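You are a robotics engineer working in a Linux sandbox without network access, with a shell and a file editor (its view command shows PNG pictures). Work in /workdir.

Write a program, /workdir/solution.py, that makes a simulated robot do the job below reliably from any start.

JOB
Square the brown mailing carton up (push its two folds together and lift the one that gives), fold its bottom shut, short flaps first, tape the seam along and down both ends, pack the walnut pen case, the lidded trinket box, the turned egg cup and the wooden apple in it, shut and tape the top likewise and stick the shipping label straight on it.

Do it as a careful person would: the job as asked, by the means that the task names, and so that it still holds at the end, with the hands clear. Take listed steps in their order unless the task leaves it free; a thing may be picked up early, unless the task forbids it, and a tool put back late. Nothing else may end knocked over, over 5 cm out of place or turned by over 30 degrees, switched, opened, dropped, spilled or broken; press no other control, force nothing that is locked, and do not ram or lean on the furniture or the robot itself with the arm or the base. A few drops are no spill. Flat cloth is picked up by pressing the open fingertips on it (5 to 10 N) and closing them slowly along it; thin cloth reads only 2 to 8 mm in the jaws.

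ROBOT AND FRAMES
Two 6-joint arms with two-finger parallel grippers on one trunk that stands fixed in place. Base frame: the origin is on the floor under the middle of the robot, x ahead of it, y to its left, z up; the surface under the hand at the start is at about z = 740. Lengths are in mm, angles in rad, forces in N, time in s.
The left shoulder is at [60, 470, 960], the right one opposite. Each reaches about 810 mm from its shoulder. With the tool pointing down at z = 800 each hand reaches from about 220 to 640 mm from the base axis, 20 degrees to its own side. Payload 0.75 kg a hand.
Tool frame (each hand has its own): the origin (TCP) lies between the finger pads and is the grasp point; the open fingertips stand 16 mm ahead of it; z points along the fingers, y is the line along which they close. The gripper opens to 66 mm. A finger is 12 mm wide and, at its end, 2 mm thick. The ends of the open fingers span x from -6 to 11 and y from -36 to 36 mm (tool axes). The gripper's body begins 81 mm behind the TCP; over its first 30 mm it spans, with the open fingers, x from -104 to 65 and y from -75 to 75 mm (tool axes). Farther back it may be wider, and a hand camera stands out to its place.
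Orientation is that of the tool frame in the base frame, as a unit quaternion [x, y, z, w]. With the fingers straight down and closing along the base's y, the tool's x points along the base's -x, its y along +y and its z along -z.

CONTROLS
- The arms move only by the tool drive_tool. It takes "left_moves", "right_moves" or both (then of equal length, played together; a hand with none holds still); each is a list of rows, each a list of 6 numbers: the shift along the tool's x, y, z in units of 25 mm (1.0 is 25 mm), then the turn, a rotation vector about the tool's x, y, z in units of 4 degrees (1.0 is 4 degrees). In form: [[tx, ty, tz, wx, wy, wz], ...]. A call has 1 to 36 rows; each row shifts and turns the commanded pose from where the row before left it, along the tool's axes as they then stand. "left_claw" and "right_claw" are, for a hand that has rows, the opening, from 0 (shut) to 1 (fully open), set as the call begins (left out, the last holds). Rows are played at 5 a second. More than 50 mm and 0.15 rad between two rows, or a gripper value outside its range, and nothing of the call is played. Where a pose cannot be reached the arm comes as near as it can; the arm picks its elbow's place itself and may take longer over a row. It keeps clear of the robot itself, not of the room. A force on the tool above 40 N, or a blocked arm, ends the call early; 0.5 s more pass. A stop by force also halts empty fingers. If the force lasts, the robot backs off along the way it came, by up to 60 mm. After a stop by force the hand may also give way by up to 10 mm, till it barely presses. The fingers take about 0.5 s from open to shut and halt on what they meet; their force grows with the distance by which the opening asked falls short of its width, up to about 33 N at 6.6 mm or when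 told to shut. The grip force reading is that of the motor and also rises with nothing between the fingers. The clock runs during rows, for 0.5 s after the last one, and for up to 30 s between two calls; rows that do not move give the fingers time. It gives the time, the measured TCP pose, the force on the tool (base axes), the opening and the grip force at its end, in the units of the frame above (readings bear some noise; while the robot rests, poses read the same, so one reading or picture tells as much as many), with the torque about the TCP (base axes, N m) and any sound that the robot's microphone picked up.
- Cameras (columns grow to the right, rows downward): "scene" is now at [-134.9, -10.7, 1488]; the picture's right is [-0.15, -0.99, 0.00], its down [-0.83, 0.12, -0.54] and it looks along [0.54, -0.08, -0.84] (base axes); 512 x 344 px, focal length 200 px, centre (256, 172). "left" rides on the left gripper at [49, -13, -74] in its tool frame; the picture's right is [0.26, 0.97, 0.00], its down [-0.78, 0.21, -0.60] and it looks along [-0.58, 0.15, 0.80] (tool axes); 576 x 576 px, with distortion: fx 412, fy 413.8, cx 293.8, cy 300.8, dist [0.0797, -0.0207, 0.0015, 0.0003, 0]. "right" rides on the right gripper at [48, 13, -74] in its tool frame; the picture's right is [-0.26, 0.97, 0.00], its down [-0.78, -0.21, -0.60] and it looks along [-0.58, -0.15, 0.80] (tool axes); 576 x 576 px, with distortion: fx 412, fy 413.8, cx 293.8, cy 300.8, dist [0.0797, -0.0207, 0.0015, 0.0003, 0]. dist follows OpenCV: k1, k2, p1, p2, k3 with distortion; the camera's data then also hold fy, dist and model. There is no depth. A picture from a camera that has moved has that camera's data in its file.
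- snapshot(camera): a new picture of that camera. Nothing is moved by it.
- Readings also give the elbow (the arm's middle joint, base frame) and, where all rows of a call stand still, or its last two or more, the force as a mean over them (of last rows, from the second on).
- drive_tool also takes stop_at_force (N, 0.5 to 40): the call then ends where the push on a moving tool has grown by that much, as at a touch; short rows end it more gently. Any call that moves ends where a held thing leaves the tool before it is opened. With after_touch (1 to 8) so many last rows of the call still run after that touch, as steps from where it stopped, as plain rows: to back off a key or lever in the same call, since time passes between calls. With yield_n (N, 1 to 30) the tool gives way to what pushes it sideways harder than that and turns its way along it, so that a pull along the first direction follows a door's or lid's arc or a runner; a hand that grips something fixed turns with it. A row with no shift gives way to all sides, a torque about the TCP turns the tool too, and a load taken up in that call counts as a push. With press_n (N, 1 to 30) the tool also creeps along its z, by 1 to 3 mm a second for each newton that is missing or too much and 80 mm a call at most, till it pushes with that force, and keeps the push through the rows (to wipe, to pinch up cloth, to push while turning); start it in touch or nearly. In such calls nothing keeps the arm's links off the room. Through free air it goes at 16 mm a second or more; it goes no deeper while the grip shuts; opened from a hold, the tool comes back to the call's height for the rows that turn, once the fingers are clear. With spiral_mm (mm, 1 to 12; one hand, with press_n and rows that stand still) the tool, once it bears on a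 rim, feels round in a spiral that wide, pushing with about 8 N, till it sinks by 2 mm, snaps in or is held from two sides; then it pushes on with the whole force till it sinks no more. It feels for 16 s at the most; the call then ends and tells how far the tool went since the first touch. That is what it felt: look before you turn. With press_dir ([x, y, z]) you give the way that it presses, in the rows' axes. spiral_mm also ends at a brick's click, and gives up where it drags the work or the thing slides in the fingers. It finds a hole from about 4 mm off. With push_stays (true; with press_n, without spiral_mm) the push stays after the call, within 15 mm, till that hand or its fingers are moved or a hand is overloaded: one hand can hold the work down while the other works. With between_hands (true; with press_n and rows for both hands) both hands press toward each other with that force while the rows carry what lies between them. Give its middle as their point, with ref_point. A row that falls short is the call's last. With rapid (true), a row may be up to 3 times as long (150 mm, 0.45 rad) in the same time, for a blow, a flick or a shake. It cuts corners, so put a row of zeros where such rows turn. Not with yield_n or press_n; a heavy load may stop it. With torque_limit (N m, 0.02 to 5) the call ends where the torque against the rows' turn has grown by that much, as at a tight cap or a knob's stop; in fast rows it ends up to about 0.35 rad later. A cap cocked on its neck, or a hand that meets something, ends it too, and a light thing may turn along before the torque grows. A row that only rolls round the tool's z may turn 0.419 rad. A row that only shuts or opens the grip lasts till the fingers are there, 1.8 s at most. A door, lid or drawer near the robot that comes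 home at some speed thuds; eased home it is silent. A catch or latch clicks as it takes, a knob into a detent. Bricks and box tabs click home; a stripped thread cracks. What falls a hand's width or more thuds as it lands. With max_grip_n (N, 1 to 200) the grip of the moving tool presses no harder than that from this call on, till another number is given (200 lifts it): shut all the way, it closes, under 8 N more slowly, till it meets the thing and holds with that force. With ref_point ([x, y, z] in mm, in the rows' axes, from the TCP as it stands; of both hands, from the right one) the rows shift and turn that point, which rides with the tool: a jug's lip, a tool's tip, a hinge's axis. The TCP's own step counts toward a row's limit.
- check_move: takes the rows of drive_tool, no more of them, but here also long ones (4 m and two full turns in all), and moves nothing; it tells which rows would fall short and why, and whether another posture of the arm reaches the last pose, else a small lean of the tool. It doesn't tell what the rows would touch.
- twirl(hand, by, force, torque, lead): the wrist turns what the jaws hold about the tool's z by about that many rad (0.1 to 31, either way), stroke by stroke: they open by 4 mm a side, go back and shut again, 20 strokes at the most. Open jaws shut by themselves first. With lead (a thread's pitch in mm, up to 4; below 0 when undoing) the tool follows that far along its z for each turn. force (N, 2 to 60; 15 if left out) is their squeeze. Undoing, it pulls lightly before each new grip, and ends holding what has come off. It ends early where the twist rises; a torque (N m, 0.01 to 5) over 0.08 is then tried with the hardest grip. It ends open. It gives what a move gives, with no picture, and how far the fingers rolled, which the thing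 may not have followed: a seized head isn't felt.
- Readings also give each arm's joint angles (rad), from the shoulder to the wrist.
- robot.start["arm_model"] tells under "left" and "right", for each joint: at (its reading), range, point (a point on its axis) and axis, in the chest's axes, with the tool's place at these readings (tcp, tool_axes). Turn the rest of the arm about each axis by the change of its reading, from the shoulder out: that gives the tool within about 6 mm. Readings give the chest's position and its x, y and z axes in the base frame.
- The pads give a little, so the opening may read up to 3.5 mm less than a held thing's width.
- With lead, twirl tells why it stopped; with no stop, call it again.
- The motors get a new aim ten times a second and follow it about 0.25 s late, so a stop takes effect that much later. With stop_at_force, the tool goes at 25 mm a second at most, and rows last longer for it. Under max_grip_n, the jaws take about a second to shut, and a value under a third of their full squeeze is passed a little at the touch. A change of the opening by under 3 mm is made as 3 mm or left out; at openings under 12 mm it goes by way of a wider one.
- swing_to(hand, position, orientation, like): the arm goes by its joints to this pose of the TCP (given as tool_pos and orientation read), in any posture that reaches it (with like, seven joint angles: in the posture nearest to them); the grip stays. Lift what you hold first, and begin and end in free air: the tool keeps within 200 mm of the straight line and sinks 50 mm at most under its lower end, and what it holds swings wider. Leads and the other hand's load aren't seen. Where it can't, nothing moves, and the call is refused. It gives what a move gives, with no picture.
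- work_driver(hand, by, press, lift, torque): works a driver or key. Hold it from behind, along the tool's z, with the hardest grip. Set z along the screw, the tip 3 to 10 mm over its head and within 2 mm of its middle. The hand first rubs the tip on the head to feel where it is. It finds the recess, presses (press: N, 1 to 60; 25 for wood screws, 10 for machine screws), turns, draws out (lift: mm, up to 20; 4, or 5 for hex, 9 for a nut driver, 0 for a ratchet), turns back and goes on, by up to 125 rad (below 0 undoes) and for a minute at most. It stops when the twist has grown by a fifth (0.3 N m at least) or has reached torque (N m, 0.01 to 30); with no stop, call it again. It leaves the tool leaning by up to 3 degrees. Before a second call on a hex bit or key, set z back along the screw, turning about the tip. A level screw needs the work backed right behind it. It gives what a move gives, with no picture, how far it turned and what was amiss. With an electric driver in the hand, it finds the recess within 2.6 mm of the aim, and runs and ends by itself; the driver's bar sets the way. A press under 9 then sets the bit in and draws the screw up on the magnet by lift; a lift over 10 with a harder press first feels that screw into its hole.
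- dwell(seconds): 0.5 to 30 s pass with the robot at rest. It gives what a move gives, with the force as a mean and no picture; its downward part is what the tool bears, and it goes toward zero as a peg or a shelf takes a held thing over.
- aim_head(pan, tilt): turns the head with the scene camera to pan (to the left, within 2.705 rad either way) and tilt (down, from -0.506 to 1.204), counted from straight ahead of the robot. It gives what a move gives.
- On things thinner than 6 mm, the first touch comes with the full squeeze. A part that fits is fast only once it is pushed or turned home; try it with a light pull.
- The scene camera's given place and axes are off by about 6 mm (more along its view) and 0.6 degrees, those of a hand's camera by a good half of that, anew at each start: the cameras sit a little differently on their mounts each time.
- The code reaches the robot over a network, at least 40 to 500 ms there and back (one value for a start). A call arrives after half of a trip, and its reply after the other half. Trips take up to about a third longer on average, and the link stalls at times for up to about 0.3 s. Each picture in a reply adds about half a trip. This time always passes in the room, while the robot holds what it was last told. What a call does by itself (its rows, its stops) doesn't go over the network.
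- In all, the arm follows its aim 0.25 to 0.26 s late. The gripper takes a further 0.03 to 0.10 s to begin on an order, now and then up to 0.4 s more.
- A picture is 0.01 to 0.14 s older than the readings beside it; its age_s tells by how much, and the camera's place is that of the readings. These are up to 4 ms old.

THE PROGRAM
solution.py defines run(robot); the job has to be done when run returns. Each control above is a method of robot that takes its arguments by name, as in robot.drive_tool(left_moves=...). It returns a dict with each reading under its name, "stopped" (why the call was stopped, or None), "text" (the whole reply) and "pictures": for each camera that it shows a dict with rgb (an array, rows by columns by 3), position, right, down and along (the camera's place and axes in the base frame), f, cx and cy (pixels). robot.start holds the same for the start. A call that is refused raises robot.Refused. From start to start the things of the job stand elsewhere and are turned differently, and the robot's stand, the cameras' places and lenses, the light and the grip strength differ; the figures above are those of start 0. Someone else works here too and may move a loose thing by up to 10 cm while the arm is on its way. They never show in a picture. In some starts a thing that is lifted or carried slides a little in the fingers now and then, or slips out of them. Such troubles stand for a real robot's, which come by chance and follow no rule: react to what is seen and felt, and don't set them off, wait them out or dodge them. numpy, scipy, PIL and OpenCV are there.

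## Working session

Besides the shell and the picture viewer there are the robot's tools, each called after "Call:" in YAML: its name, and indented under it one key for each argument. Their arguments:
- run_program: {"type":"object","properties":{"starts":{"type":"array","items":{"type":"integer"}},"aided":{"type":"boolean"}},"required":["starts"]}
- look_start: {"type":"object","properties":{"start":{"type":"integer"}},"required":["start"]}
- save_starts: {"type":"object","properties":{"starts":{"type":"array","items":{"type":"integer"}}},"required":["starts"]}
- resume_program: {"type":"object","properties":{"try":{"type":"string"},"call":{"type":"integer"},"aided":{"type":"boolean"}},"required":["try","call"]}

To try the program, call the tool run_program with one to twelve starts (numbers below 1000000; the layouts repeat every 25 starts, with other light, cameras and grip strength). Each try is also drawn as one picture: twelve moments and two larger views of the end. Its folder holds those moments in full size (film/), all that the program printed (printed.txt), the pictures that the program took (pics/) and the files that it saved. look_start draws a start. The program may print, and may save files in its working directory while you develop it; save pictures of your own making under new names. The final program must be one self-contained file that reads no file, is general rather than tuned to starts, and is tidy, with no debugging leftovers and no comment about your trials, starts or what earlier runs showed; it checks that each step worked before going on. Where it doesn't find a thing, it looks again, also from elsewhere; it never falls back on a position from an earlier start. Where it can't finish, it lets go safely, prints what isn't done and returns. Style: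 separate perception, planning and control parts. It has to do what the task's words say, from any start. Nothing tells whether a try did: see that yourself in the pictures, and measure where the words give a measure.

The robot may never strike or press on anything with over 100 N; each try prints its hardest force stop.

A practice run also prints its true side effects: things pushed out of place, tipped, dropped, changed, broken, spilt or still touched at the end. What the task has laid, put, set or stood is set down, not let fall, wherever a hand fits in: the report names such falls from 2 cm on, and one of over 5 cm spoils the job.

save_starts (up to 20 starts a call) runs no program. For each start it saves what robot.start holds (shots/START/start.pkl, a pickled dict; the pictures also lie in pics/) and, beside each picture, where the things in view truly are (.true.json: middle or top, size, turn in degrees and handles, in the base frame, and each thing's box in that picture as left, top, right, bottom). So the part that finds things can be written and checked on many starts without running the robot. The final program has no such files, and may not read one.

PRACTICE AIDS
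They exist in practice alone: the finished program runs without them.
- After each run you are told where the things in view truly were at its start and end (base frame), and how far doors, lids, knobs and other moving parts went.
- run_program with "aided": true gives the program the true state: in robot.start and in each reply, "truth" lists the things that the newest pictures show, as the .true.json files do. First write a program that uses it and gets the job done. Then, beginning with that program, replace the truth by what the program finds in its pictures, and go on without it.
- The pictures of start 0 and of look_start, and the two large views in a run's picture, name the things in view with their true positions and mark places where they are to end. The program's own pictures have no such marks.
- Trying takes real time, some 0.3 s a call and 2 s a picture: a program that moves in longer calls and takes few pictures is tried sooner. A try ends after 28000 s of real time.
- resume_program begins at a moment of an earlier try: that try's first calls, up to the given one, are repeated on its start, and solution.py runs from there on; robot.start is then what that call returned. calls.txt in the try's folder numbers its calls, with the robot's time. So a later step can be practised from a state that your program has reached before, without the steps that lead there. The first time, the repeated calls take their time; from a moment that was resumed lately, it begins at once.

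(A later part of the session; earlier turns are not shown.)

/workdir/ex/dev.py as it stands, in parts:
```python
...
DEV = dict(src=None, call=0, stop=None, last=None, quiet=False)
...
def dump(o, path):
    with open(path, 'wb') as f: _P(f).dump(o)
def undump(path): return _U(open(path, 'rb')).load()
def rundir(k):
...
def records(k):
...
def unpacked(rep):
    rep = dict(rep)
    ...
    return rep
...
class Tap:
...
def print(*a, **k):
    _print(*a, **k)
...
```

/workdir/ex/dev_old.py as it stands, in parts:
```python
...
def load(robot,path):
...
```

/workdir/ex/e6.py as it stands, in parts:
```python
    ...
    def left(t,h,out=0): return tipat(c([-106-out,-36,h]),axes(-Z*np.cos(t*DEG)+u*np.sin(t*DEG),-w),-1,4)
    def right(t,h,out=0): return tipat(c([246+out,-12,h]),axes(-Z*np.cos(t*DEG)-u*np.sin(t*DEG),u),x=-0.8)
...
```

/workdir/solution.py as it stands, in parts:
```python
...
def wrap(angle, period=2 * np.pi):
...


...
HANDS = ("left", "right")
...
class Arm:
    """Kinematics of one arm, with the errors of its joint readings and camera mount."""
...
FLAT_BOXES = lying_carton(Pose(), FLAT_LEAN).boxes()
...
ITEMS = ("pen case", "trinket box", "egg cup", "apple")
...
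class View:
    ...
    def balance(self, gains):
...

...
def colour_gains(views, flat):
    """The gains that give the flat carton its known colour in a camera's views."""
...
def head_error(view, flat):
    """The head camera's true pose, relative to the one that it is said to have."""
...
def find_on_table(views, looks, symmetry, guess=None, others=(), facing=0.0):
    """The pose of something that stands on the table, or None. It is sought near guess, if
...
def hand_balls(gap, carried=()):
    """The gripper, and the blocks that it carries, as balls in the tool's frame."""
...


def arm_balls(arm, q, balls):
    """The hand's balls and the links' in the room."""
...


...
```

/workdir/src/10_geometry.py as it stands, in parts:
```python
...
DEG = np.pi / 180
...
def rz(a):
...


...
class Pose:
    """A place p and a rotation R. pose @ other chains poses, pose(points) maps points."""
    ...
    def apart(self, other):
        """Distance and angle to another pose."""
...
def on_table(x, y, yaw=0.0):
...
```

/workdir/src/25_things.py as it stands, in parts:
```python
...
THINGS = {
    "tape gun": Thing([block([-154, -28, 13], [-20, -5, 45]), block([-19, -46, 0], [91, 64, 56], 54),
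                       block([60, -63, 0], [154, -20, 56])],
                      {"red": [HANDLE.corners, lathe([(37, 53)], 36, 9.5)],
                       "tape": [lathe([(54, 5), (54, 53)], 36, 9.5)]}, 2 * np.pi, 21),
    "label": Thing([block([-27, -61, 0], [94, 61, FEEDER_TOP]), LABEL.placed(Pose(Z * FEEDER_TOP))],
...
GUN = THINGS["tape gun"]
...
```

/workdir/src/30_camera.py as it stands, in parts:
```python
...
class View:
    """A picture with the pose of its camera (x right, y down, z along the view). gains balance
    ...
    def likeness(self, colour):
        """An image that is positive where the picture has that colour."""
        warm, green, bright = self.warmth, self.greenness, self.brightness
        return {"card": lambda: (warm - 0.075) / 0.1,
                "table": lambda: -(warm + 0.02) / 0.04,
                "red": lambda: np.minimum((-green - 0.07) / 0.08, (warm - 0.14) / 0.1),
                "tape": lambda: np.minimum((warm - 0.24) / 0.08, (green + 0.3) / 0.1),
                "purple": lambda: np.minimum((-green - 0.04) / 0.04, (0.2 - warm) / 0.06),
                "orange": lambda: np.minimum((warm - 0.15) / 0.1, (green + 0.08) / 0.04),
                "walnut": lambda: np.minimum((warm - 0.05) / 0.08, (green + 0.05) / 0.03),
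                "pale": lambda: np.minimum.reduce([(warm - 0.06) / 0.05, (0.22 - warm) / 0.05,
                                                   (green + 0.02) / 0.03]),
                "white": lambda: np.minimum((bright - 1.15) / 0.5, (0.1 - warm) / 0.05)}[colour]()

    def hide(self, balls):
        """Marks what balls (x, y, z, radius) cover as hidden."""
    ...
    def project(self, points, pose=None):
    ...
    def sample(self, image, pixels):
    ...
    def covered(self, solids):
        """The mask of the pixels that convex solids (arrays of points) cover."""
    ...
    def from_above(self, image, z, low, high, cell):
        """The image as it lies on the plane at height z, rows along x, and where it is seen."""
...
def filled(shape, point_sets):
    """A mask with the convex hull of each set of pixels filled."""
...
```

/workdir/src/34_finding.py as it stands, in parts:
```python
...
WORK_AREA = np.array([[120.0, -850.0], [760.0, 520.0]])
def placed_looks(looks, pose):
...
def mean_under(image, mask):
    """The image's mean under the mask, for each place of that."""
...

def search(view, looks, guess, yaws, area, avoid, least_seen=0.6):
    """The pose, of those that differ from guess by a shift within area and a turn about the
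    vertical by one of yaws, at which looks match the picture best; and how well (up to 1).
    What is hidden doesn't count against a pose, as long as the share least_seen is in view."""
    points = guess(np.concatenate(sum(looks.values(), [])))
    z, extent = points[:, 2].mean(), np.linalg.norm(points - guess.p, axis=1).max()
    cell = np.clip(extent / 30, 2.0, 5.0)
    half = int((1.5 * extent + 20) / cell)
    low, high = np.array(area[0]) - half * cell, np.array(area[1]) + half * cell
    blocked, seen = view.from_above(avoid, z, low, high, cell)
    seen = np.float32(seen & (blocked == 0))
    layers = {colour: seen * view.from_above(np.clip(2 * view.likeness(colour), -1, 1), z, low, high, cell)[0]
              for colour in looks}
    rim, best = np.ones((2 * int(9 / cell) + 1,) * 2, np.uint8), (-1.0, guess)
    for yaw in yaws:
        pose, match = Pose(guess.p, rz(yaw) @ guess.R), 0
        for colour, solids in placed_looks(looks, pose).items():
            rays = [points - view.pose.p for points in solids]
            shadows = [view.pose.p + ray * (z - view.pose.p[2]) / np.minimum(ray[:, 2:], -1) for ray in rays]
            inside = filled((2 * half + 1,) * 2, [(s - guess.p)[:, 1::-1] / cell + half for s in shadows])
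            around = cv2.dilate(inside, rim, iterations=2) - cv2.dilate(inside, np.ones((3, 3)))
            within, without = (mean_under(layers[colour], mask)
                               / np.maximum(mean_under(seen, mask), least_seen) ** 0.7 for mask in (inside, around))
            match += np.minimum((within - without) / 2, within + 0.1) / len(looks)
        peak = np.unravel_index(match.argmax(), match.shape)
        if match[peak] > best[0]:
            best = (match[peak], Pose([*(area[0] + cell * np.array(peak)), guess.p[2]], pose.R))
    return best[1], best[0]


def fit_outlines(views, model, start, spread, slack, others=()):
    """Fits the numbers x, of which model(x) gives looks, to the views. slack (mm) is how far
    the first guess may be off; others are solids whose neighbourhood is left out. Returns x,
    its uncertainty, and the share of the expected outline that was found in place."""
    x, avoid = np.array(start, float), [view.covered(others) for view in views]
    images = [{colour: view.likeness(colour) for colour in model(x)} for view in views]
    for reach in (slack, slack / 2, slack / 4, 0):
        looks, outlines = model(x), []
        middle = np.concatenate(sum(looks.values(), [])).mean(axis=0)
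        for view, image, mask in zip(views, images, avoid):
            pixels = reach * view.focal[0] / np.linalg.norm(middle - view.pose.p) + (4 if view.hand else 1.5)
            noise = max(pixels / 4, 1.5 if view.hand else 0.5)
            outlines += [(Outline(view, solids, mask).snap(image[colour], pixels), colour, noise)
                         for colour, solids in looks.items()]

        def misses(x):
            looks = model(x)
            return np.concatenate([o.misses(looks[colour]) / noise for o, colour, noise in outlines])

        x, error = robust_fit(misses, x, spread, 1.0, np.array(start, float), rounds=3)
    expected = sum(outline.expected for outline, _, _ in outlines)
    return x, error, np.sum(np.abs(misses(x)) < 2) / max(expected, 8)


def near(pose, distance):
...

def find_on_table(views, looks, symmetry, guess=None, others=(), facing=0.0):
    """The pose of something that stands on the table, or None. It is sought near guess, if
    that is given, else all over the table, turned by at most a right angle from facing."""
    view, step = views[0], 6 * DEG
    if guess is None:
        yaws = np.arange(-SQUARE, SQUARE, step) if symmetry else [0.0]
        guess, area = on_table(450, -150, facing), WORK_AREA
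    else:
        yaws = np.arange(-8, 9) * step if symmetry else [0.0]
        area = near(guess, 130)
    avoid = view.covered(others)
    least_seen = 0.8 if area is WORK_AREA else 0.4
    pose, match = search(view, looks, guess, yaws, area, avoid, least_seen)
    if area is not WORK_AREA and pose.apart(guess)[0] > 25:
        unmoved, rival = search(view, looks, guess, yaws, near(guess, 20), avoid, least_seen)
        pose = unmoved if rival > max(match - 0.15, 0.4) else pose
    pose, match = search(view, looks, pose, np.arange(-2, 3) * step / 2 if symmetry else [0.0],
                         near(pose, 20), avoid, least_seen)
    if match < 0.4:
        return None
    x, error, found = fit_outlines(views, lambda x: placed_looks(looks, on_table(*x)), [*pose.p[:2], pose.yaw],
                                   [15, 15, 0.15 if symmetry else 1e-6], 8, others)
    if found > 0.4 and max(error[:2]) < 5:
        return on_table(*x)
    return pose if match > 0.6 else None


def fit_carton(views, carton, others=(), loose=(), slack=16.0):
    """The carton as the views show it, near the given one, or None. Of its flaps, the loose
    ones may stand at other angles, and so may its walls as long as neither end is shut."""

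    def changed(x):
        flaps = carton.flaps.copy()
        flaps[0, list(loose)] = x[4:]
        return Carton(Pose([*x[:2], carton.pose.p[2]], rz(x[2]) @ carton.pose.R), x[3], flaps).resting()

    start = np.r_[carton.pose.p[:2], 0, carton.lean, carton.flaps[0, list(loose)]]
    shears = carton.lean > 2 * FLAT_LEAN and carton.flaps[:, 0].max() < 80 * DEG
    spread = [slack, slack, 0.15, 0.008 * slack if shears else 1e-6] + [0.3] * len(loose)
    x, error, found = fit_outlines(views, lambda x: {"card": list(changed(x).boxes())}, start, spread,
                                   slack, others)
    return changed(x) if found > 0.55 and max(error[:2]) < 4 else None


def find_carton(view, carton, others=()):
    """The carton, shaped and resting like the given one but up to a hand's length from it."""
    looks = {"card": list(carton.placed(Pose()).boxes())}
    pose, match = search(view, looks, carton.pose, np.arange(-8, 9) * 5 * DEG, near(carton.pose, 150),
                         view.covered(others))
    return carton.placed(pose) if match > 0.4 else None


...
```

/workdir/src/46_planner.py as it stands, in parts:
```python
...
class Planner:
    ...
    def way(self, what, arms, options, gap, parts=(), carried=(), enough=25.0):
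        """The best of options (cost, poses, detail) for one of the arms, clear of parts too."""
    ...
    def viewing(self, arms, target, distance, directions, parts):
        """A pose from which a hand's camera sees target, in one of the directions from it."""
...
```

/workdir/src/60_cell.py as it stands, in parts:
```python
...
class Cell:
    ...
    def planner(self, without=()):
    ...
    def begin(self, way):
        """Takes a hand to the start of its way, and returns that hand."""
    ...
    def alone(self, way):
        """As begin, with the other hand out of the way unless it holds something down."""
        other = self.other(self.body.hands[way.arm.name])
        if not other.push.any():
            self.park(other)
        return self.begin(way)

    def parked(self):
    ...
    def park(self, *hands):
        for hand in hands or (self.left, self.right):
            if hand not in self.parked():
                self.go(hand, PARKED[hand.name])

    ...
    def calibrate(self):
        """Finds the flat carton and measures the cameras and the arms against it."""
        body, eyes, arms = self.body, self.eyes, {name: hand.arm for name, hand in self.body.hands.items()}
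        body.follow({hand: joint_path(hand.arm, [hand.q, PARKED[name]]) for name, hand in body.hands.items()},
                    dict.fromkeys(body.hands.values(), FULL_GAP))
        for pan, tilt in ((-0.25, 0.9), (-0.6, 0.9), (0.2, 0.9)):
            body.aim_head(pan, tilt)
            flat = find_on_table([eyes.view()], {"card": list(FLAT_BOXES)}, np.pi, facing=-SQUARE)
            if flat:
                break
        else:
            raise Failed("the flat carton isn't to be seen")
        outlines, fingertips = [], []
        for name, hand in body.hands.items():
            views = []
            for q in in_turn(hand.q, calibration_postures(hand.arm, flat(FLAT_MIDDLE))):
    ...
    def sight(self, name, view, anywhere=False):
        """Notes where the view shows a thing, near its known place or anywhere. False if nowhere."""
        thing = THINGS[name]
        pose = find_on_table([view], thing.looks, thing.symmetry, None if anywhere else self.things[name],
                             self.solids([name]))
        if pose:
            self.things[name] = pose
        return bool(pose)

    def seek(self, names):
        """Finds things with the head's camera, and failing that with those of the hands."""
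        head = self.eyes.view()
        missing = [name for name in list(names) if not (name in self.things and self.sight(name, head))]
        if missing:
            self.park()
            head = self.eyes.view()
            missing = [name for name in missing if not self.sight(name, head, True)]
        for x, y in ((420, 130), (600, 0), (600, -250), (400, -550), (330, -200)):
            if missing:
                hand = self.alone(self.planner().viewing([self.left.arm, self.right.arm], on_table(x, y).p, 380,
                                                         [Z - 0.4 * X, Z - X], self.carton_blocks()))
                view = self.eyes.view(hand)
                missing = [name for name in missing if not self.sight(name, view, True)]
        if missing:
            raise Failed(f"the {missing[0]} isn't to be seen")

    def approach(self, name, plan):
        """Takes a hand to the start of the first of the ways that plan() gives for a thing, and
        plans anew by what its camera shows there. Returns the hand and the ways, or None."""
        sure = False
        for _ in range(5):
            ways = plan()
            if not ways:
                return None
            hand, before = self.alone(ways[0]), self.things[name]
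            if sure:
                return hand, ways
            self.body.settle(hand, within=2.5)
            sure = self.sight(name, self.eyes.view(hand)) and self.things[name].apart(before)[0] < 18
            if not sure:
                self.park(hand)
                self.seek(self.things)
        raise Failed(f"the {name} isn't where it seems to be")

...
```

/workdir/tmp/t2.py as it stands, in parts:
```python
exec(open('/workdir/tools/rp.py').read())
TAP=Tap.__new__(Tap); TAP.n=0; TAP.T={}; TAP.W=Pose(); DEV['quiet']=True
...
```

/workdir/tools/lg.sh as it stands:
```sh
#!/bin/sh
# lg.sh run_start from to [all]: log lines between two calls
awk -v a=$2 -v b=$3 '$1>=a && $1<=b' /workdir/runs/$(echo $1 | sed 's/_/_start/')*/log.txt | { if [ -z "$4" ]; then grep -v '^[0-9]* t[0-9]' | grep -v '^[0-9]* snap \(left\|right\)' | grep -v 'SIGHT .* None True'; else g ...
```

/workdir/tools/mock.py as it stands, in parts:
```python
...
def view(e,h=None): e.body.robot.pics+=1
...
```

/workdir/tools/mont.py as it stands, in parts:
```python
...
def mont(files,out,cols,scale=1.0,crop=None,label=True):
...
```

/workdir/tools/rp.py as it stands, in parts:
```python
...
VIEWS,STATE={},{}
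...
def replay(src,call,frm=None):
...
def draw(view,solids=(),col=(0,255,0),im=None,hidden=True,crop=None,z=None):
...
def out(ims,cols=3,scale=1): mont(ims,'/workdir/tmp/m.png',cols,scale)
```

```bash
cd /workdir; tools/lg.sh 053_4 230 320 'SIGHT\|TRACK\|WAY\|STEP\|PRINT' | tail -40; tools/lg.sh 053_4 43 120 'SIGHT.*right\|MOVING\|WORK'
```

```text
282 SIGHT pen case None True [ 677.8 -218.5] -69 err [1.2 3.8] 1.5 age 0 0.1s
282 SIGHT trinket box None True [ 577.7 -438.4] 75 err [-2.6 0.2] 0.0 age 0 0.0s
282 SIGHT apple None True [ 304.9 -482.1] 105 err [ 0. -0.1] 0.0 age 0 0.0s
282 SIGHT egg cup None True [ 475.3 -618.7] 45 err [-7.3 3. ] 0.0 age 0 0.0s
284 SIGHT label None True [603.1 81.6] 1 err [-0.8 -2.2] -0.2 age 0 0.4s
284 WAY take the tape gun room 29 cost 0 right
288 SIGHT tape gun right False [ 447.3 -523.2] 10 0.2s
291 SIGHT tape gun None True [ 447.2 -523.4] 10 err [-0.1 0.8] -0.6 age 0 0.2s
291 SIGHT label None True [603.2 81.6] 2 err [-0.7 -2.2] 0.9 age 0 0.1s
291 SIGHT pen case None True [ 676.8 -223.6] -63 err [ 0.1 -1.2] 6.9 age 0 0.1s
291 SIGHT trinket box None True [ 577.8 -438.3] 75 err [-2.5 0.3] 0.0 age 0 0.0s
291 SIGHT apple None True [ 304.9 -482.4] 105 err [ 0. -0.4] 0.0 age 0 0.0s
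291 SIGHT egg cup None True [ 475.2 -619.1] 45 err [-7.4 2.7] 0.0 age 0 0.0s
291 WAY take the tape gun room 29 cost 0 right
295 SIGHT tape gun right False [ 447.2 -523.4] 10 0.2s
298 SIGHT tape gun None True [ 447.3 -523.4] 10 err [-0.1 0.8] -0.5 age 0 0.2s
298 SIGHT label None True [603.3 81.6] 1 err [-0.6 -2.2] 0.3 age 0 0.1s
298 SIGHT pen case None True [ 676.6 -223.5] -63 err [-0.1 -1.1] 7.3 age 0 0.1s
298 SIGHT trinket box None True [ 578. -438.4] 75 err [-2.3 0.1] 0.0 age 0 0.0s
298 SIGHT apple None True [ 305.1 -482.3] 105 err [ 0.2 -0.4] 0.0 age 0 0.0s
298 SIGHT egg cup None True [ 475.5 -619.6] 45 err [-7.1 2.2] 0.0 age 0 0.0s
298 WAY take the tape gun room 29 cost 0 right
302 SIGHT tape gun right False [ 447.3 -523.4] 10 0.2s
305 SIGHT tape gun None True [ 447.3 -523.2] 10 err [-0.1 1. ] -0.6 age 0 0.2s
305 SIGHT label None True [603.3 81.6] 1 err [-0.6 -2.2] 0.1 age 0 0.1s
305 SIGHT pen case None True [ 676.6 -223.5] -63 err [-0.1 -1.2] 7.0 age 0 0.1s
305 SIGHT trinket box None True [ 577.9 -438.3] 75 err [-2.5 0.2] 0.0 age 0 0.0s
305 SIGHT apple None True [ 305.1 -482.2] 105 err [ 0.2 -0.2] 0.0 age 0 0.0s
305 SIGHT egg cup None True [ 475.1 -618.8] 45 err [-7.5 2.9] 0.0 age 0 0.0s
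305 WAY take the tape gun room 29 cost 0 right
309 SIGHT tape gun right False [ 447.3 -523.2] 10 0.2s
312 SIGHT tape gun None True [ 447.3 -523.2] 10 err [-0.1 1. ] -0.5 age 0 0.2s
312 SIGHT label None True [603.2 81.7] 2 err [-0.7 -2.1] 0.9 age 0 0.1s
312 SIGHT pen case None True [ 677.2 -223.6] -63 err [ 0.6 -1.3] 7.4 age 0 0.1s
312 SIGHT trinket box None True [ 577.9 -438.2] 75 err [-2.5 0.3] 0.0 age 0 0.0s
312 SIGHT apple None True [ 305. -482.1] 105 err [ 0.1 -0.2] 0.0 age 0 0.0s
312 SIGHT egg cup None True [ 475.2 -619.3] 45 err [-7.4 2.5] 0.0 age 0 0.0s
312 PRINT Trouble with the step 'tape the bottom': the tape gun isn't where it seems to be.
312 PRINT failed at call 312
312 PRINT ended at call 312
47 WORKPLACE (([ 414.9, -149.3, 740. ]), np.float64(-89.7363223377331), ['trinket box', 'apple', 'egg cup']) 1.5s
47 MOVING [('right', 16, ([521. , 13.9]), 30), ('right', 28, ([ 580., -440.]), 30)] 0.1s
49 SIGHT trinket box right True [521.9 14.1] 0 err [ 1.2 -0.7] 0.0 age 0 0.0s
49 MOVING [('right', 16, ([521.9, 14.1]), 30), ('right', 28, ([ 580., -440.]), 30)] 0.1s
69 MOVING [('right', 15, ([369.4, 172.6]), 40), ('right', 14, ([ 300., -480.]), 40)] 0.1s
74 SIGHT apple right True [367. 173.1] 0 err [2.3 2.3] 0.0 age 0 0.0s
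74 MOVING [('right', 16, ([367. , 173.1]), 40), ('right', 14, ([ 300., -480.]), 40)] 0.1s
93 MOVING [('right', 12, ([422.9, 13.9]), 10), ('right', 13, ([ 480., -620.]), 10)] 0.0s
95 SIGHT egg cup right True [427.1 14.2] 0 err [0.4 0.6] 0.0 age 0 0.0s
95 MOVING [('right', 24, ([427.1, 14.2]), 10), ('right', 13, ([ 480., -620.]), 10)] 0.0s
116 WORKPLACE (([ 414.9, -149.5, 740. ]), np.float64(-89.73199192719683), []) 0.4s
```

```bash
cd /workdir && cat > tmp/t3.py <<'E'
import os; os.environ['OLD']='53_4'
exec(open('/workdir/tools/rp.py').read())
DEV['quiet']=True
replay('53_4',290,290)
dump((VIEWS,STATE,TAP.W),'/workdir/tmp/views_53_4.pkl'); print(sorted(VIEWS))
v=VIEWS[288]; g=STATE[288][0]['tape gun']
L=placed_looks(GUN.looks,g)
im=draw(v,L['red'],(0,255,0)); im=draw(v,L['tape'],(255,255,0),im)
r=np.clip(v.likeness('red')*128+128,0,255).astype(np.uint8)
out([im,cv2.cvtColor(r,cv2.COLOR_GRAY2BGR)],2,.75)
E
python3 tmp/t3.py
```

```text
ended at call 290
[263, 264, 275, 279, 282, 284, 288]
```

View /workdir/tmp/m.png

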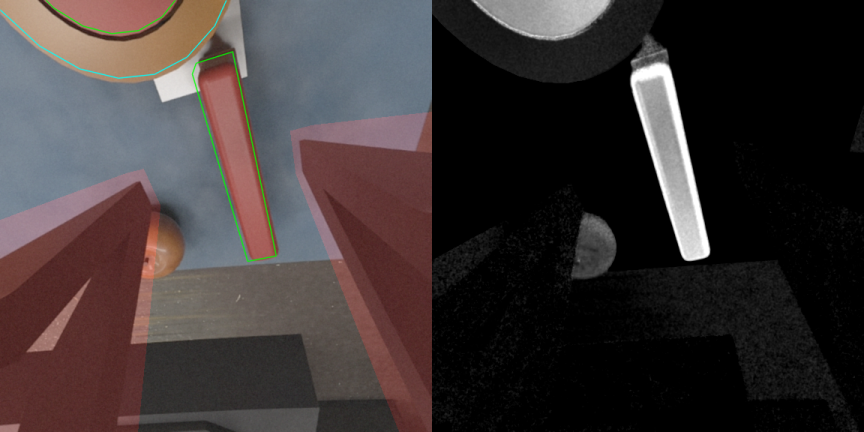

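```bash
cd /workdir && cat > tmp/t3.py <<'E'
exec(open('/workdir/tools/rp.py').read())
V,S,W=undump('/workdir/tmp/views_53_4.pkl')
v=V[288]; g=S[288][0]['tape gun']; Z0=np.zeros_like(v.hidden)
for looks in (GUN.looks,{'red':GUN.looks['red']},{'tape':GUN.looks['tape']}):
    p,m=search(v,looks,g,np.arange(-8,9)*6*DEG,near(g,130),Z0,.4); print(list(looks),p.p[:2]-g.p[:2],(p.yaw-g.yaw)/DEG,m)
    x,e,f=fit_outlines([v],lambda x: placed_looks(looks,on_table(*x)),[*g.p[:2],g.yaw],[15,15,.15],8); print('  fit',x[:2]-g.p[:2],(x[2]-g.yaw)/DEG,e,f)
for p in ([36-46,9,53],[36-30,9-30,53],[-80,-17,43],[36-20,9,53]):
    u=v.project(g(p))[None]; print(p,u,v.sample(v.warmth,u),v.sample(v.greenness,u).round(2).tolist(),v.sample(v.warmth,u).round(2).tolist())
E
python3 tmp/t3.py
```

```text
['red', 'tape'] [0. 0.] 0.0 0.2383224
  fit [-2.1 -0.5] 1.0615069123933538 [0.2 0.2 0. ] 0.7251461988304093
['red'] [0. 0.] 0.0 0.45395213
  fit [-2.3 -0.7] 0.9716628366586846 [0.2 0.3 0. ] 0.8429752066115702
['tape'] [10.6 -6.9] -24.0 0.16464002
  fit [-2.3  0.6] -2.098167621755139 [0.8 1.6 0. ] 0.39622641509433965
[-10, 9, 53] [[197.4  72. ]] [0.2] [-0.009999999776482582] [0.23999999463558197]
[6, -21, 53] [[269.3 -19.9]] [0.3] [-0.009999999776482582] [0.30000001192092896]
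[-80, -17, 43] [[319.5 226.7]] [0.2] [-0.10000000149011612] [0.23000000417232513]
[16, 9, 53] [[160.6 -29.3]] [0.2] [-0.10000000149011612] [0.25]
```

```bash
cd /workdir && python3 - <<'E'
import sys; sys.path.append('tools'); from ed import sub
s=open('src/34_finding.py').read()
a=s.index('    view, step = views[0], 6 * DEG'); b=s.index('def fit_carton')
s=s[:a]+'''
    def fitted(pose, least):
        x, error, found = fit_outlines(views, lambda x: placed_looks(looks, on_table(*x)), [*pose.p[:2], pose.yaw],
                                       [15, 15, 0.15 if symmetry else 1e-6], 8, others)
        return on_table(*x) if found > least and max(error[:2]) < 5 else None

    step, avoid = 6 * DEG * bool(symmetry), views[0].covered(others)
    if guess is None:
        guess, area, steps, least_seen = on_table(450, -150, facing), WORK_AREA, np.arange(-15, 15), 0.8
    else:
        unmoved = fitted(guess, 0.6)
        if unmoved:
            return unmoved
        area, steps, least_seen = near(guess, 130), np.arange(-8, 9), 0.4
    pose, _ = search(views[0], looks, guess, np.unique(steps * step), area, avoid, least_seen)
    pose, match = search(views[0], looks, pose, np.unique(np.arange(-2, 3) * step / 2), near(pose, 20), avoid, least_seen)
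    return None if match < 0.4 else fitted(pose, 0.4) or (pose if match > 0.6 else None)


'''+s[b:]
open('src/34_finding.py','w').write(s)
sub('30','(warm - 0.24) / 0.08, (green + 0.3)','(warm - 0.2) / 0.08, (green + 0.3)')
sub('60','''                self.seek(self.things)
''','''                self.seek([name])
''')
sub('60','''        """As begin, with the other hand out of the way unless it holds something down."""
        other = self.other(self.body.hands[way.arm.name])
        if not other.push.any():
            self.park(other)
        return self.begin(way)
''','''        """As begin, with the other hand out of the way."""
        self.park(self.other(self.body.hands[way.arm.name]))
        return self.begin(way)

    def free_hands(self):
        return [hand for hand in (self.left, self.right) if not hand.held and not hand.push.any()]
''')
sub('60','''        for hand in hands or (self.left, self.right):
            if hand not in self.parked():
''','''        """Takes the given hands, or both, out of the way, unless they hold or press something."""
        for hand in hands or (self.left, self.right):
            if hand in self.free_hands() and hand not in self.parked():
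''')
sub('60','''                hand = self.alone(self.planner().viewing([self.left.arm, self.right.arm], on_table(x, y).p, 380,
''','''                hand = self.alone(self.planner().viewing([hand.arm for hand in self.free_hands()], on_table(x, y).p, 380,
''')
E
cat > tmp/t1.py <<'E'
import os,sys
exec(open('/workdir/tools/rp.py').read())
for run_ in ('52_4','52_5','52_17'):
    R=records(run_)
    TAP=Tap.__new__(Tap); TAP.n=0; TAP.T={}; TAP.W=Pose(); DEV['quiet']=True
    what,JOB,TAP.T,TAP.W,_=undump(glob.glob(rundir(run_)+'/ck_01_*')[0]); cell=JOB.cell
    v=View(unpacked(R[47][2])['pictures']['scene'],gains=cell.eyes.gains['scene']); v.pose=v.pose@cell.eyes.head_error
    for h in cell.body.hands.values(): v.hide(h.balls)
    o=[]
    for name in THINGS:
        b=cell.things[name]; ok=cell.sight(name,v); e=cell.things[name].p[:2]-b.p[:2]
        cell.things[name]=on_table(*(b.p[:2]+[-60,50]),b.yaw+.3); ok2=cell.sight(name,v); e2=cell.things[name].p[:2]-b.p[:2]
        ok3=cell.sight(name,v,True); e3=cell.things[name].p[:2]-b.p[:2]; cell.things[name]=b
        o.append('%s %d%d%d %.0f %.0f %.0f'%(name[:3],ok,ok2,ok3,*map(np.linalg.norm,(e,e2,e3))))
    print(run_,o)
E
python3 tmp/t1.py; grep -n 'take_gun\|STEP' runs/053_start4/log.txt | cut -c1-120 | head -12
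```

```text
52_4 ['tap 111 0 0 0', 'lab 111 0 0 0', 'tri 111 2 2 2', 'app 111 0 0 0', 'pen 111 1 0 0', 'egg 110 0 0 0']
52_5 ['tap 111 0 0 0', 'lab 111 0 0 0', 'tri 111 0 0 0', 'app 111 0 0 0', 'pen 111 1 1 1', 'egg 111 0 0 0']
52_17 ['tap 111 0 0 0', 'lab 111 0 0 0', 'tri 111 0 0 0', 'app 111 0 0 0', 'pen 111 2 1 3', 'egg 111 2 0 1']
1:43 STEP 1 make room t93
109:116 STEP 2 square the carton up t225
156:156 STEP 3 stand it bottom up t306
180:176 STEP 4 fold the bottom shut t338
275:262 STEP 5 tape the bottom t472
361:312   at do:2550 > tape:2537 > take_gun:2033 > approach:1946
363:312   at do:2550 > tape:2537 > take_gun:2033 > approach:1946
```

```bash
cd /workdir && cat tools/tv.py; ls shots | tr '\n' ' '
```

```text
"""test finding on the saved start pictures"""
import glob,json,pickle,os,sys,time
for f in sorted(glob.glob('/workdir/src/[1-4]*.py')): exec(open(f).read())
np.set_printoptions(precision=1,suppress=True,linewidth=200)
L=pickle.load(open('/workdir/tmp/layouts.pkl','rb'))
TN={'tape gun':'red tape gun','label':'shipping label','trinket box':'lidded trinket box','apple':'wooden apple','pen case':'walnut pen case','egg cup':'turned egg cup'}
t0=time.time()
for s in map(int,sys.argv[1:]) if sys.argv[1:] else range(25):
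    st=pickle.load(open(f'/workdir/shots/{s}/start.pkl','rb')); v=View(st['pictures']['scene']); c,yaw,T=L[s]; P=Pose(c,rz(yaw))
    for h in HANDS: v.hide(arm_balls(Arm(h),np.delete(st[h+'_joint angles'],2),hand_balls(66)))
    f=find_on_table([v],FLAT_LOOKS,np.pi,facing=-SQUARE)
    if f is None: print(s,'no carton'); continue
    v.balance(colour_gains([v],f)); v.pose=v.pose@Pose(); said=v.pose; e=head_error(v,P); others=list(flat_carton(P)); line='%2d %s %.1f'%(s,(f.p-P.p)[:2],(f.yaw-yaw)/DEG)
    for n,th in THINGS.items():
        p=find_on_table([v],th.looks,th.symmetry,others=others); t=T.get(TN[n])
        if p is None: line+=' | %s -'%n[:3]; continue
        others+=[p(x) for x in sum(th.looks.values(),[])]
        line+=' | %s %s'%(n[:3],'?' if t is None else '%.0f %.0f'%tuple(p.p[:2]-t['centre'][:2])+(' %.0fd'%(wrap(p.yaw-(t['yaw']+90*(n=='label'))*DEG,np.pi)/DEG) if th.symmetry else ''))
    print(line)
print(time.time()-t0)
0 1 10 11 12 13 14 15 16 17 18 19 2 20 21 22 23 24 3 4 5 6 7 8 9 
```

```bash
cd /workdir && cat > tools/tv.py <<'E'
"""test finding on the saved start pictures"""
import glob,json,pickle,os,sys,time
exec(compile(''.join(open(f).read() for f in sorted(glob.glob('/workdir/src/*.py'))),'/workdir/solution.py','exec'))
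np.set_printoptions(precision=1,suppress=True,linewidth=200)
L=pickle.load(open('/workdir/tmp/lay2.pkl','rb')); _s=search; M=[]
def search(*a,**k):
    r=_s(*a,**k); M.append(r[1]); return r
for s in map(int,sys.argv[1:]) if sys.argv[1:] else range(25):
    st=pickle.load(open(f'/workdir/shots/{s}/start.pkl','rb')); v=View(st['pictures']['scene']); P=on_table(*L[s]['flat'])
    for h in HANDS: v.hide(arm_balls(Arm(h),np.delete(st[h+'_joint angles'],2),hand_balls(66)))
    v.balance(colour_gains([v],P)); e=head_error(v,P); others=list(P(FLAT_BOXES)); line='%2d'%s
    for n,th in THINGS.items():
        p=find_on_table([v],th.looks,th.symmetry,others=others); t=on_table(*L[s]['things'][n])
        hid=v.covered(sum(placed_looks(th.looks,t).values(),[])); hid=(hid&v.hidden).sum()/max(hid.sum(),1)
        line+=' | %s %.2f h%.0f '%(n[:3],M[-1],9*hid)
        if p is None: line+='---'; continue
        others+=[p(x) for x in sum(th.looks.values(),[])]
        line+='%3.0f'%np.linalg.norm(p.p-t.p)+(' %.0fd'%(wrap(p.yaw-t.yaw,np.pi)/DEG) if th.symmetry else '')
    print(line)
E
python3 tools/tv.py
```

```text
 0 | tap 0.73 h0  22 0d | lab 0.56 h9 228 85d | tri 0.85 h0   4 | app 0.62 h0   6 | pen 0.56 h0   7 -6d | egg 0.66 h2   3
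 1 | tap 0.75 h0   3 -0d | lab 0.63 h9 190 -5d | tri 0.91 h0   1 | app 0.78 h0   1 | pen 0.73 h1   3 4d | egg 0.69 h0   5
 2 | tap 0.75 h0   7 -0d | lab 0.93 h0   2 -1d | tri 0.76 h0   3 | app 0.74 h0   2 | pen 0.37 h6 --- | egg 0.21 h0 ---
 3 | tap 0.76 h0   7 0d | lab 0.60 h8 160 8d | tri 0.85 h0   1 | app 0.62 h0   3 | pen 0.55 h2   5 6d | egg 0.60 h0   4
 4 | tap 0.72 h0   2 0d | lab 0.62 h9 152 -0d | tri 0.82 h0   0 | app 0.81 h0   3 | pen 0.41 h6 --- | egg 0.63 h0   4
 5 | tap 0.78 h0   1 0d | lab 0.65 h9 383 -21d | tri 0.86 h0   1 | app 0.65 h0   3 | pen 0.53 h0   7 4d | egg 0.41 h8 236
 6 | tap 0.73 h0   4 0d | lab 0.64 h9 147 -0d | tri 0.75 h0   1 | app 0.52 h0   0 | pen 0.48 h0   8 -6d | egg 0.23 h0 ---
 7 | tap 0.76 h0  26 -1d | lab 0.63 h9 360 -22d | tri 0.87 h0   2 | app 0.76 h0   1 | pen 0.51 h0   3 8d | egg 0.82 h0   4
 8 | tap 0.77 h0  14 -1d | lab 0.57 h9 268 78d | tri 0.88 h0   2 | app 0.71 h0   1 | pen 0.59 h0   2 -2d | egg 0.38 h0 ---
 9 | tap 0.78 h0   1 0d | lab 0.52 h9 236 66d | tri 0.79 h0   2 | app 0.68 h0   2 | pen 0.49 h0   5 -6d | egg 0.15 h0 ---
10 | tap 0.74 h0   3 0d | lab 0.88 h0   2 -0d | tri 0.87 h0   2 | app 0.64 h0   3 | pen 0.55 h0   2 -2d | egg 0.43 h0   5
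11 | tap 0.75 h0   0 0d | lab 0.95 h0   1 -1d | tri 0.85 h0   2 | app 0.70 h0   6 | pen 0.52 h0   6 -5d | egg 0.72 h0   3
12 | tap 0.71 h0  11 0d | lab 0.70 h2   7 1d | tri 0.74 h0   3 | app 0.69 h0   1 | pen 0.52 h0 436 -17d | egg 0.28 h0 ---
13 | tap 0.76 h0   4 -0d | lab 0.96 h0   3 -0d | tri 0.91 h0   1 | app 0.71 h0   3 | pen 0.60 h1   6 0d | egg 0.70 h0   4
14 | tap 0.70 h0  21 0d | lab 0.65 h8 222 0d | tri 0.82 h0   1 | app 0.68 h0   2 | pen 0.52 h2   4 10d | egg 0.56 h0 125
15 | tap 0.75 h0   4 -0d | lab 0.63 h5 144 17d | tri 0.84 h0   2 | app 0.67 h0   3 | pen 0.57 h1   8 2d | egg 0.05 h0 ---
16 | tap 0.73 h0  21 -0d | lab 0.63 h8 146 -4d | tri 0.89 h0   2 | app 0.68 h0   3 | pen 0.55 h0   6 -6d | egg 0.64 h0   4
17 | tap 0.73 h0  30 1d | lab 0.56 h9 268 -66d | tri 0.82 h0   2 | app 0.73 h0   3 | pen 0.50 h0   7 1d | egg 0.68 h0   3
18 | tap 0.74 h0  11 0d | lab 0.82 h1   6 1d | tri 0.78 h0   1 | app 0.74 h0   1 | pen 0.39 h0 --- | egg 0.81 h0   5
19 | tap 0.77 h0   3 1d | lab 0.89 h0   3 1d | tri 0.90 h0   2 | app 0.68 h0   4 | pen 0.45 h4   8 11d | egg 0.75 h0   4
20 | tap 0.77 h0  18 0d | lab 0.63 h9 149 -2d | tri 0.80 h0   3 | app 0.68 h0   3 | pen 0.62 h2   7 4d | egg 0.72 h0   4
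21 | tap 0.73 h0   2 1d | lab 0.64 h3 156 17d | tri 0.78 h0   2 | app 0.73 h0   3 | pen 0.46 h0   4 5d | egg 0.68 h0   2
22 | tap 0.77 h0   5 -1d | lab 0.52 h5 255 -36d | tri 0.85 h0   1 | app 0.69 h2   2 | pen 0.46 h0   5 7d | egg 0.17 h0 ---
23 | tap 0.76 h0   2 0d | lab 0.90 h0   2 -1d | tri 0.83 h0   1 | app 0.68 h0   3 | pen 0.54 h0   5 -3d | egg 0.62 h0   2
24 | tap 0.74 h0   4 0d | lab 0.62 h9 151 1d | tri 0.83 h0   1 | app 0.68 h0   2 | pen 0.50 h0   9 -1d | egg 0.51 h4   6
```

```bash
cd /workdir && cat > tmp/t4.py <<'E'
import glob,json,pickle,os,sys,time
exec(compile(''.join(open(f).read() for f in sorted(glob.glob('/workdir/src/*.py'))),'/workdir/solution.py','exec'))
sys.path.append('/workdir/tools'); from mont import mont
np.set_printoptions(precision=2,suppress=True,linewidth=200)
L=pickle.load(open('/workdir/tmp/lay2.pkl','rb')); ims=[]; C={n:[] for n in list(ITEMS)+['table','card']}
for s in range(25):
    st=pickle.load(open(f'/workdir/shots/{s}/start.pkl','rb')); v=View(st['pictures']['scene']); P=on_table(*L[s]['flat'])
    for h in HANDS: v.hide(arm_balls(Arm(h),np.delete(st[h+'_joint angles'],2),hand_balls(66)))
    v.balance(colour_gains([v],P)); e=head_error(v,P)
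    for n in ITEMS:
        t=on_table(*L[s]['things'][n]); m=cv2.erode(v.covered(sum(placed_looks(THINGS[n].looks,t).values(),[])),np.ones((3,3)))&(1-v.hidden)>0
        if m.sum()>8: C[n].append([s]+[np.median(k[m]) for k in (v.warmth,v.greenness,v.brightness)])
        if n=='egg cup' and s in (2,6,8,9,12,14,15,22,0,7) or n=='pen case' and s in (12,18):
            u,w=v.project(t.p).astype(int); im=np.clip(v.smooth[w-24:w+16,u-20:u+20,::-1]*1.3,0,255).astype(np.uint8); im=cv2.resize(im,None,fx=4,fy=4,interpolation=cv2.INTER_CUBIC); cv2.putText(im,str(s),(2,14),0,.5,(255,255,255)); ims.append(im)
    for n,p in (('table',[520,-380,740]),('card',P([70,0,8]))):
        u=v.project(np.array([p],float)); C[n].append([s]+[v.sample(k,u)[0] for k in (v.warmth,v.greenness,v.brightness)])
for n,c in C.items():
    c=np.array(c); print(n,'warm',np.percentile(c[:,1],[0,20,50,80,100]),'green',np.percentile(c[:,2],[0,20,50,80,100]),'bright',np.percentile(c[:,3],[0,20,50,80,100]))
mont(ims,'/workdir/tmp/m.png',6,1)
E
python3 tmp/t4.py
```

```text
pen case warm [0.09 0.12 0.13 0.14 0.15] green [-0.01 -0.01 -0.01 -0.01 -0.  ] bright [0.59 0.62 0.64 0.67 0.73]
trinket box warm [0.05 0.06 0.06 0.06 0.06] green [-0.09 -0.09 -0.08 -0.08 -0.08] bright [0.67 0.69 0.72 0.75 0.81]
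egg cup warm [0.1  0.11 0.12 0.12 0.12] green [0.01 0.02 0.02 0.02 0.02] bright [0.99 1.02 1.09 1.14 1.18]
apple warm [0.23 0.24 0.25 0.25 0.27] green [-0.03 -0.03 -0.03 -0.03 -0.03] bright [0.89 0.93 0.97 1.   1.06]
table warm [-0.1  -0.09  0.1   0.18  0.41] green [-0.09  0.    0.    0.01  0.01] bright [0.66 0.82 0.95 1.01 1.1 ]
card warm [0.18 0.19 0.19 0.19 0.19] green [0.   0.01 0.01 0.01 0.01] bright [0.9  0.99 1.01 1.02 1.04]
```

View /workdir/tmp/m.png

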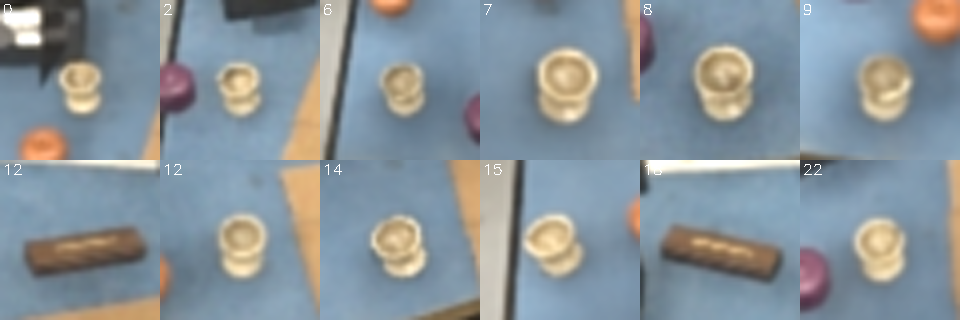

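```bash
cd /workdir && cat > tmp/t5.py <<'E'
import glob,json,pickle,os,sys,time
exec(compile(''.join(open(f).read() for f in sorted(glob.glob('/workdir/src/*.py'))),'/workdir/solution.py','exec'))
np.set_printoptions(precision=2,suppress=True,linewidth=200)
L=pickle.load(open('/workdir/tmp/lay2.pkl','rb'))
for s,n in ((9,'egg cup'),(6,'egg cup'),(15,'egg cup'),(14,'egg cup'),(12,'pen case'),(18,'pen case')):
    st=pickle.load(open(f'/workdir/shots/{s}/start.pkl','rb')); v=View(st['pictures']['scene']); P=on_table(*L[s]['flat'])
    for h in HANDS: v.hide(arm_balls(Arm(h),np.delete(st[h+'_joint angles'],2),hand_balls(66)))
    v.balance(colour_gains([v],P)); e=head_error(v,P); av=v.covered(list(P(FLAT_BOXES))); t=on_table(*L[s]['things'][n]); th=THINGS[n]
    p,m=search(v,th.looks,on_table(450,-150),np.unique(np.arange(-15,15)*6*DEG*bool(th.symmetry)),WORK_AREA,av,.8)
    q,k=search(v,th.looks,t,[0],near(t,20),av,.8)
    print(s,n,'coarse',p.p[:2],m,'true',t.p[:2],q.p[:2],k)
E
python3 tmp/t5.py
```

```text
9 egg cup coarse [558. 430.] 0.55709183 true [303.  91.] [301.  91.] 0.63321763
6 egg cup coarse [552. 428.] 0.60751843 true [325. 128.] [321. 126.] 0.5082582
15 egg cup coarse [560. 480.] 0.5174084 true [392. 207.] [392. 207.] 0.7145235
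14 egg cup coarse [240.  78.] 0.5426797 true [354.  24.] [354.  22.] 0.6361269
12 pen case coarse [ 249.23 -340.99] 0.5997089 true [ 649. -178.] [ 650.1  -184.81] 0.42561364
18 pen case coarse [ 420.66 -438.58] 0.4850875 true [578.   9.] [579.1  10.1] 0.3914673
```

```bash
cd /workdir && python3 - <<'E'
import sys; sys.path.append('tools'); from ed import sub
s=open('src/34_finding.py').read()
a=s.index('def search('); b=s.index('def fit_outlines')
s=s[:a]+'''def search(view, looks, guess, yaws, area, avoid, least_seen=0.6):
    """Yields, best first, the poses at which looks match the picture, and how well (up to 1). They
    differ from guess by a shift within area and a turn about the vertical by one of yaws. What
    is hidden doesn't count against a pose, as long as the share least_seen is in view."""
    points = guess(np.concatenate(sum(looks.values(), [])))
    z, extent = points[:, 2].mean(), np.linalg.norm(points - guess.p, axis=1).max()
    cell = np.clip(extent / 30, 2.0, 5.0)
    half = int((1.5 * extent + 20) / cell)
    low, high = np.array(area[0]) - half * cell, np.array(area[1]) + half * cell
    blocked, seen = view.from_above(avoid, z, low, high, cell)
    seen = np.float32(seen & (blocked == 0))
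    layers = {colour: seen * view.from_above(np.clip(2 * view.likeness(colour), -1, 1), z, low, high, cell)[0]
              for colour in looks}
    rim, matches = np.ones((2 * int(9 / cell) + 1,) * 2, np.uint8), []
    for yaw in yaws:
        match = 0
        for colour, solids in placed_looks(looks, Pose(guess.p, rz(yaw) @ guess.R)).items():
            rays = [points - view.pose.p for points in solids]
            shadows = [view.pose.p + ray * (z - view.pose.p[2]) / np.minimum(ray[:, 2:], -1) for ray in rays]
            inside = filled((2 * half + 1,) * 2, [(s - guess.p)[:, 1::-1] / cell + half for s in shadows])
            around = cv2.dilate(inside, rim, iterations=2) - cv2.dilate(inside, np.ones((3, 3)))
            within, without = (mean_under(layers[colour], mask)
                               / np.maximum(mean_under(seen, mask), least_seen) ** 0.7 for mask in (inside, around))
            match += np.minimum((within - without) / 2, np.minimum(within, -without) + 0.25) / len(looks)
        matches.append(match)
    best, turns = np.max(matches, axis=0), np.argmax(matches, axis=0)
    while best.max() > -1:
        peak = np.unravel_index(best.argmax(), best.shape)
        yield Pose([*(area[0] + cell * np.array(peak)), guess.p[2]], rz(yaws[turns[peak]]) @ guess.R), best[peak]
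        cv2.circle(best, (int(peak[1]), int(peak[0])), int(extent / cell), -1.0, -1)


'''+s[b:]
a=s.index('def find_on_table'); b=s.index('def fit_carton')
s=s[:a]+'''def find_on_table(view, looks, symmetry, guess=None, others=(), facing=0.0):
    """The pose of something that stands on the table, or None. It is sought near guess, if
    that is given, else all over the table, turned by at most a right angle from facing."""

    def fitted(pose):
        x, error, found = fit_outlines([view], lambda x: placed_looks(looks, on_table(*x)), [*pose.p[:2], pose.yaw],
                                       [15, 15, 0.15 if symmetry else 1e-6], 8, others)
        return (on_table(*x), found) if found > 0.3 and max(error[:2]) < 5 else (pose, 0.0)

    step, avoid, finds = 6 * DEG * bool(symmetry), view.covered(others), [(0.0, None)]
    if guess is None:
        guess, area, steps, least_seen = on_table(450, -150, facing), WORK_AREA, np.arange(-15, 15), 0.8
    else:
        unmoved, found = fitted(guess)
        if found > 0.6:
            return unmoved
        area, steps, least_seen = near(guess, 130), np.arange(-8, 9), 0.4
    for rough, match in itertools.islice(search(view, looks, guess, np.unique(steps * step), area, avoid, least_seen), 6):
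        if match > 0.2:
            pose, match = next(search(view, looks, rough, np.unique(np.arange(-2, 3) * step / 2), near(rough, 20),
                                      avoid, least_seen), (rough, 0))
            pose, found = fitted(pose)
            finds.append((match + found / 2, pose))
    merit, pose = max(finds, key=lambda find: find[0])
    return pose if merit > 0.72 else None


'''+s[b:]
open('src/34_finding.py','w').write(s)
sub('34','''    pose, match = search(view, looks, carton.pose, np.arange(-8, 9) * 5 * DEG, near(carton.pose, 150),
                         view.covered(others))
''','''    pose, match = next(search(view, looks, carton.pose, np.arange(-8, 9) * 5 * DEG, near(carton.pose, 150),
                              view.covered(others)), (None, 0))
''')
sub('60','find_on_table([eyes.view()],','find_on_table(eyes.view(),'); sub('60','find_on_table([view],','find_on_table(view,')
sub('30','''"walnut": lambda: np.minimum((warm - 0.05) / 0.08, (green + 0.05) / 0.03),
                "pale": lambda: np.minimum.reduce([(warm - 0.06) / 0.05, (0.22 - warm) / 0.05,
                                                   (green + 0.02) / 0.03]),''','''"walnut": lambda: np.minimum((warm - 0.03) / 0.08, (green + 0.05) / 0.03),
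                "pale": lambda: np.minimum.reduce([(warm - 0.035) / 0.05, (0.2 - warm) / 0.05,
                                                   (green + 0.02) / 0.03, (bright - 0.6) / 0.2]),''')
sub('tools/tv.py',"""_s=search; M=[]
def search(*a,**k):
    r=_s(*a,**k); M.append(r[1]); return r
""","""M=[]; _max=max
def max(*a,**k):
    r=_max(*a,**k)
    if 'key' in k and isinstance(r,tuple) and len(r)==2: M.append(sorted([f[0] for f in a[0] if f is r or f[1] is None or r[1].apart(f[1])[0]>25]+[0])[::-1])
    return r
""")
sub('tools/tv.py',"find_on_table([v],","find_on_table(v,"); sub('tools/tv.py',"%s %.2f h%.0f '%(n[:3],M[-1],9*hid)","%s %.0f/%.0f h%.0f '%(n[:3],100*M[-1][0],100*M[-1][1],9*hid)")
E
time python3 tools/tv.py
```

```text
 0 | tap 121/0 h0  22 0d | lab 80/68 h9 325 83d | tri 137/62 h0   4 | app 126/76 h0   6 | pen 103/42 h0   6 -6d | egg 115/53 h2   3
 1 | tap 121/0 h0   3 -0d | lab 84/76 h9 190 -5d | tri 141/25 h0   1 | app 134/73 h0   1 | pen 115/72 h1   3 3d | egg 121/52 h0   5
 2 | tap 122/0 h0   7 -0d | lab 143/84 h0   2 -1d | tri 127/25 h0   3 | app 129/71 h0   2 | pen 80/77 h6 305 -6d | egg 135/59 h0   3
 3 | tap 126/0 h0   7 0d | lab 84/67 h8 179 -83d | tri 137/25 h0   1 | app 126/61 h0   3 | pen 108/71 h2   5 5d | egg 134/38 h0   5
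 4 | tap 123/0 h0   2 0d | lab 93/56 h9 152 -0d | tri 136/25 h0   0 | app 131/77 h0   3 | pen 68/59 h6 --- | egg 132/71 h0   3
 5 | tap 126/0 h0   1 0d | lab 96/75 h9 383 -21d | tri 138/25 h0   1 | app 127/80 h0   3 | pen 105/65 h0   7 4d | egg 73/68 h8   5
 6 | tap 124/0 h0   4 0d | lab 96/82 h9 147 -0d | tri 132/53 h0   1 | app 117/89 h0   0 | pen 92/52 h0   7 -6d | egg 127/75 h0   5
 7 | tap 123/0 h0  26 -1d | lab 91/75 h9 360 -22d | tri 138/25 h0   2 | app 133/102 h0   1 | pen 100/64 h0   6 1d | egg 124/68 h0   4
 8 | tap 126/0 h0  14 -1d | lab 73/65 h9 267 77d | tri 139/25 h0   2 | app 130/69 h0   1 | pen 112/50 h0   3 -2d | egg 119/46 h0   4
 9 | tap 127/0 h0   1 0d | lab 78/65 h9 236 66d | tri 123/40 h0   2 | app 129/66 h0   2 | pen 96/63 h0   4 -6d | egg 128/25 h0   3
10 | tap 123/0 h0   3 0d | lab 138/46 h0   2 -0d | tri 139/25 h0   2 | app 127/57 h0   3 | pen 117/57 h0   2 3d | egg 130/61 h0   4
11 | tap 124/0 h0   0 0d | lab 145/97 h0   1 -1d | tri 135/34 h0   2 | app 130/56 h0   6 | pen 103/52 h0   5 -6d | egg 129/64 h0   2
12 | tap 119/0 h0  11 0d | lab 120/83 h2   7 1d | tri 132/25 h0   3 | app 129/71 h0   1 | pen 97/51 h0   3 7d | egg 128/46 h0   5
13 | tap 125/0 h0   4 -0d | lab 146/89 h0   3 -0d | tri 141/25 h0   1 | app 130/40 h0   3 | pen 102/44 h1   5 1d | egg 130/50 h0   4
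14 | tap 118/0 h0  21 0d | lab 97/26 h8 222 1d | tri 136/25 h0   1 | app 129/75 h0   2 | pen 99/38 h2   7 3d | egg 132/42 h0   1
15 | tap 123/0 h0   4 -0d | lab 98/93 h5   3 0d | tri 133/25 h0   2 | app 128/69 h0   3 | pen 104/64 h1   7 1d | egg 133/67 h0   2
16 | tap 122/0 h0  21 -0d | lab 92/73 h8 146 -4d | tri 139/40 h0   2 | app 129/77 h0   3 | pen 110/76 h0   7 -4d | egg 130/61 h0   3
17 | tap 123/0 h0  30 1d | lab 74/72 h9 150 43d | tri 136/47 h0   2 | app 132/64 h0   3 | pen 112/75 h0   6 1d | egg 131/67 h0   3
18 | tap 123/0 h0  11 0d | lab 132/75 h1   6 1d | tri 128/25 h0   1 | app 128/85 h0   1 | pen 89/65 h0   6 -8d | egg 123/78 h0   5
19 | tap 125/0 h0   3 1d | lab 139/74 h0   3 1d | tri 140/25 h0   2 | app 129/74 h0   4 | pen 86/56 h4   5 -3d | egg 125/72 h0   3
20 | tap 124/0 h0  18 0d | lab 87/71 h9 149 -1d | tri 133/55 h0   3 | app 129/77 h0   3 | pen 99/83 h2   7 4d | egg 132/71 h0   3
21 | tap 122/0 h0   2 1d | lab 110/97 h3   1 -1d | tri 134/25 h0   2 | app 131/76 h0   3 | pen 101/36 h0   6 0d | egg 135/60 h0   2
22 | tap 125/0 h0   5 -1d | lab 103/89 h5   8 7d | tri 137/25 h0   1 | app 119/84 h2   2 | pen 101/63 h0   5 6d | egg 126/79 h0   5
23 | tap 125/0 h0   2 0d | lab 140/78 h0   2 -1d | tri 136/25 h0   1 | app 129/75 h0   3 | pen 115/63 h0   5 -2d | egg 129/53 h0   2
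24 | tap 124/0 h0   4 0d | lab 90/70 h9 151 1d | tri 137/52 h0   1 | app 129/77 h0   2 | pen 106/44 h0   7 -6d | egg 101/68 h4   6
real	0m46.492s
user	0m45.389s
sys	0m1.630s
```

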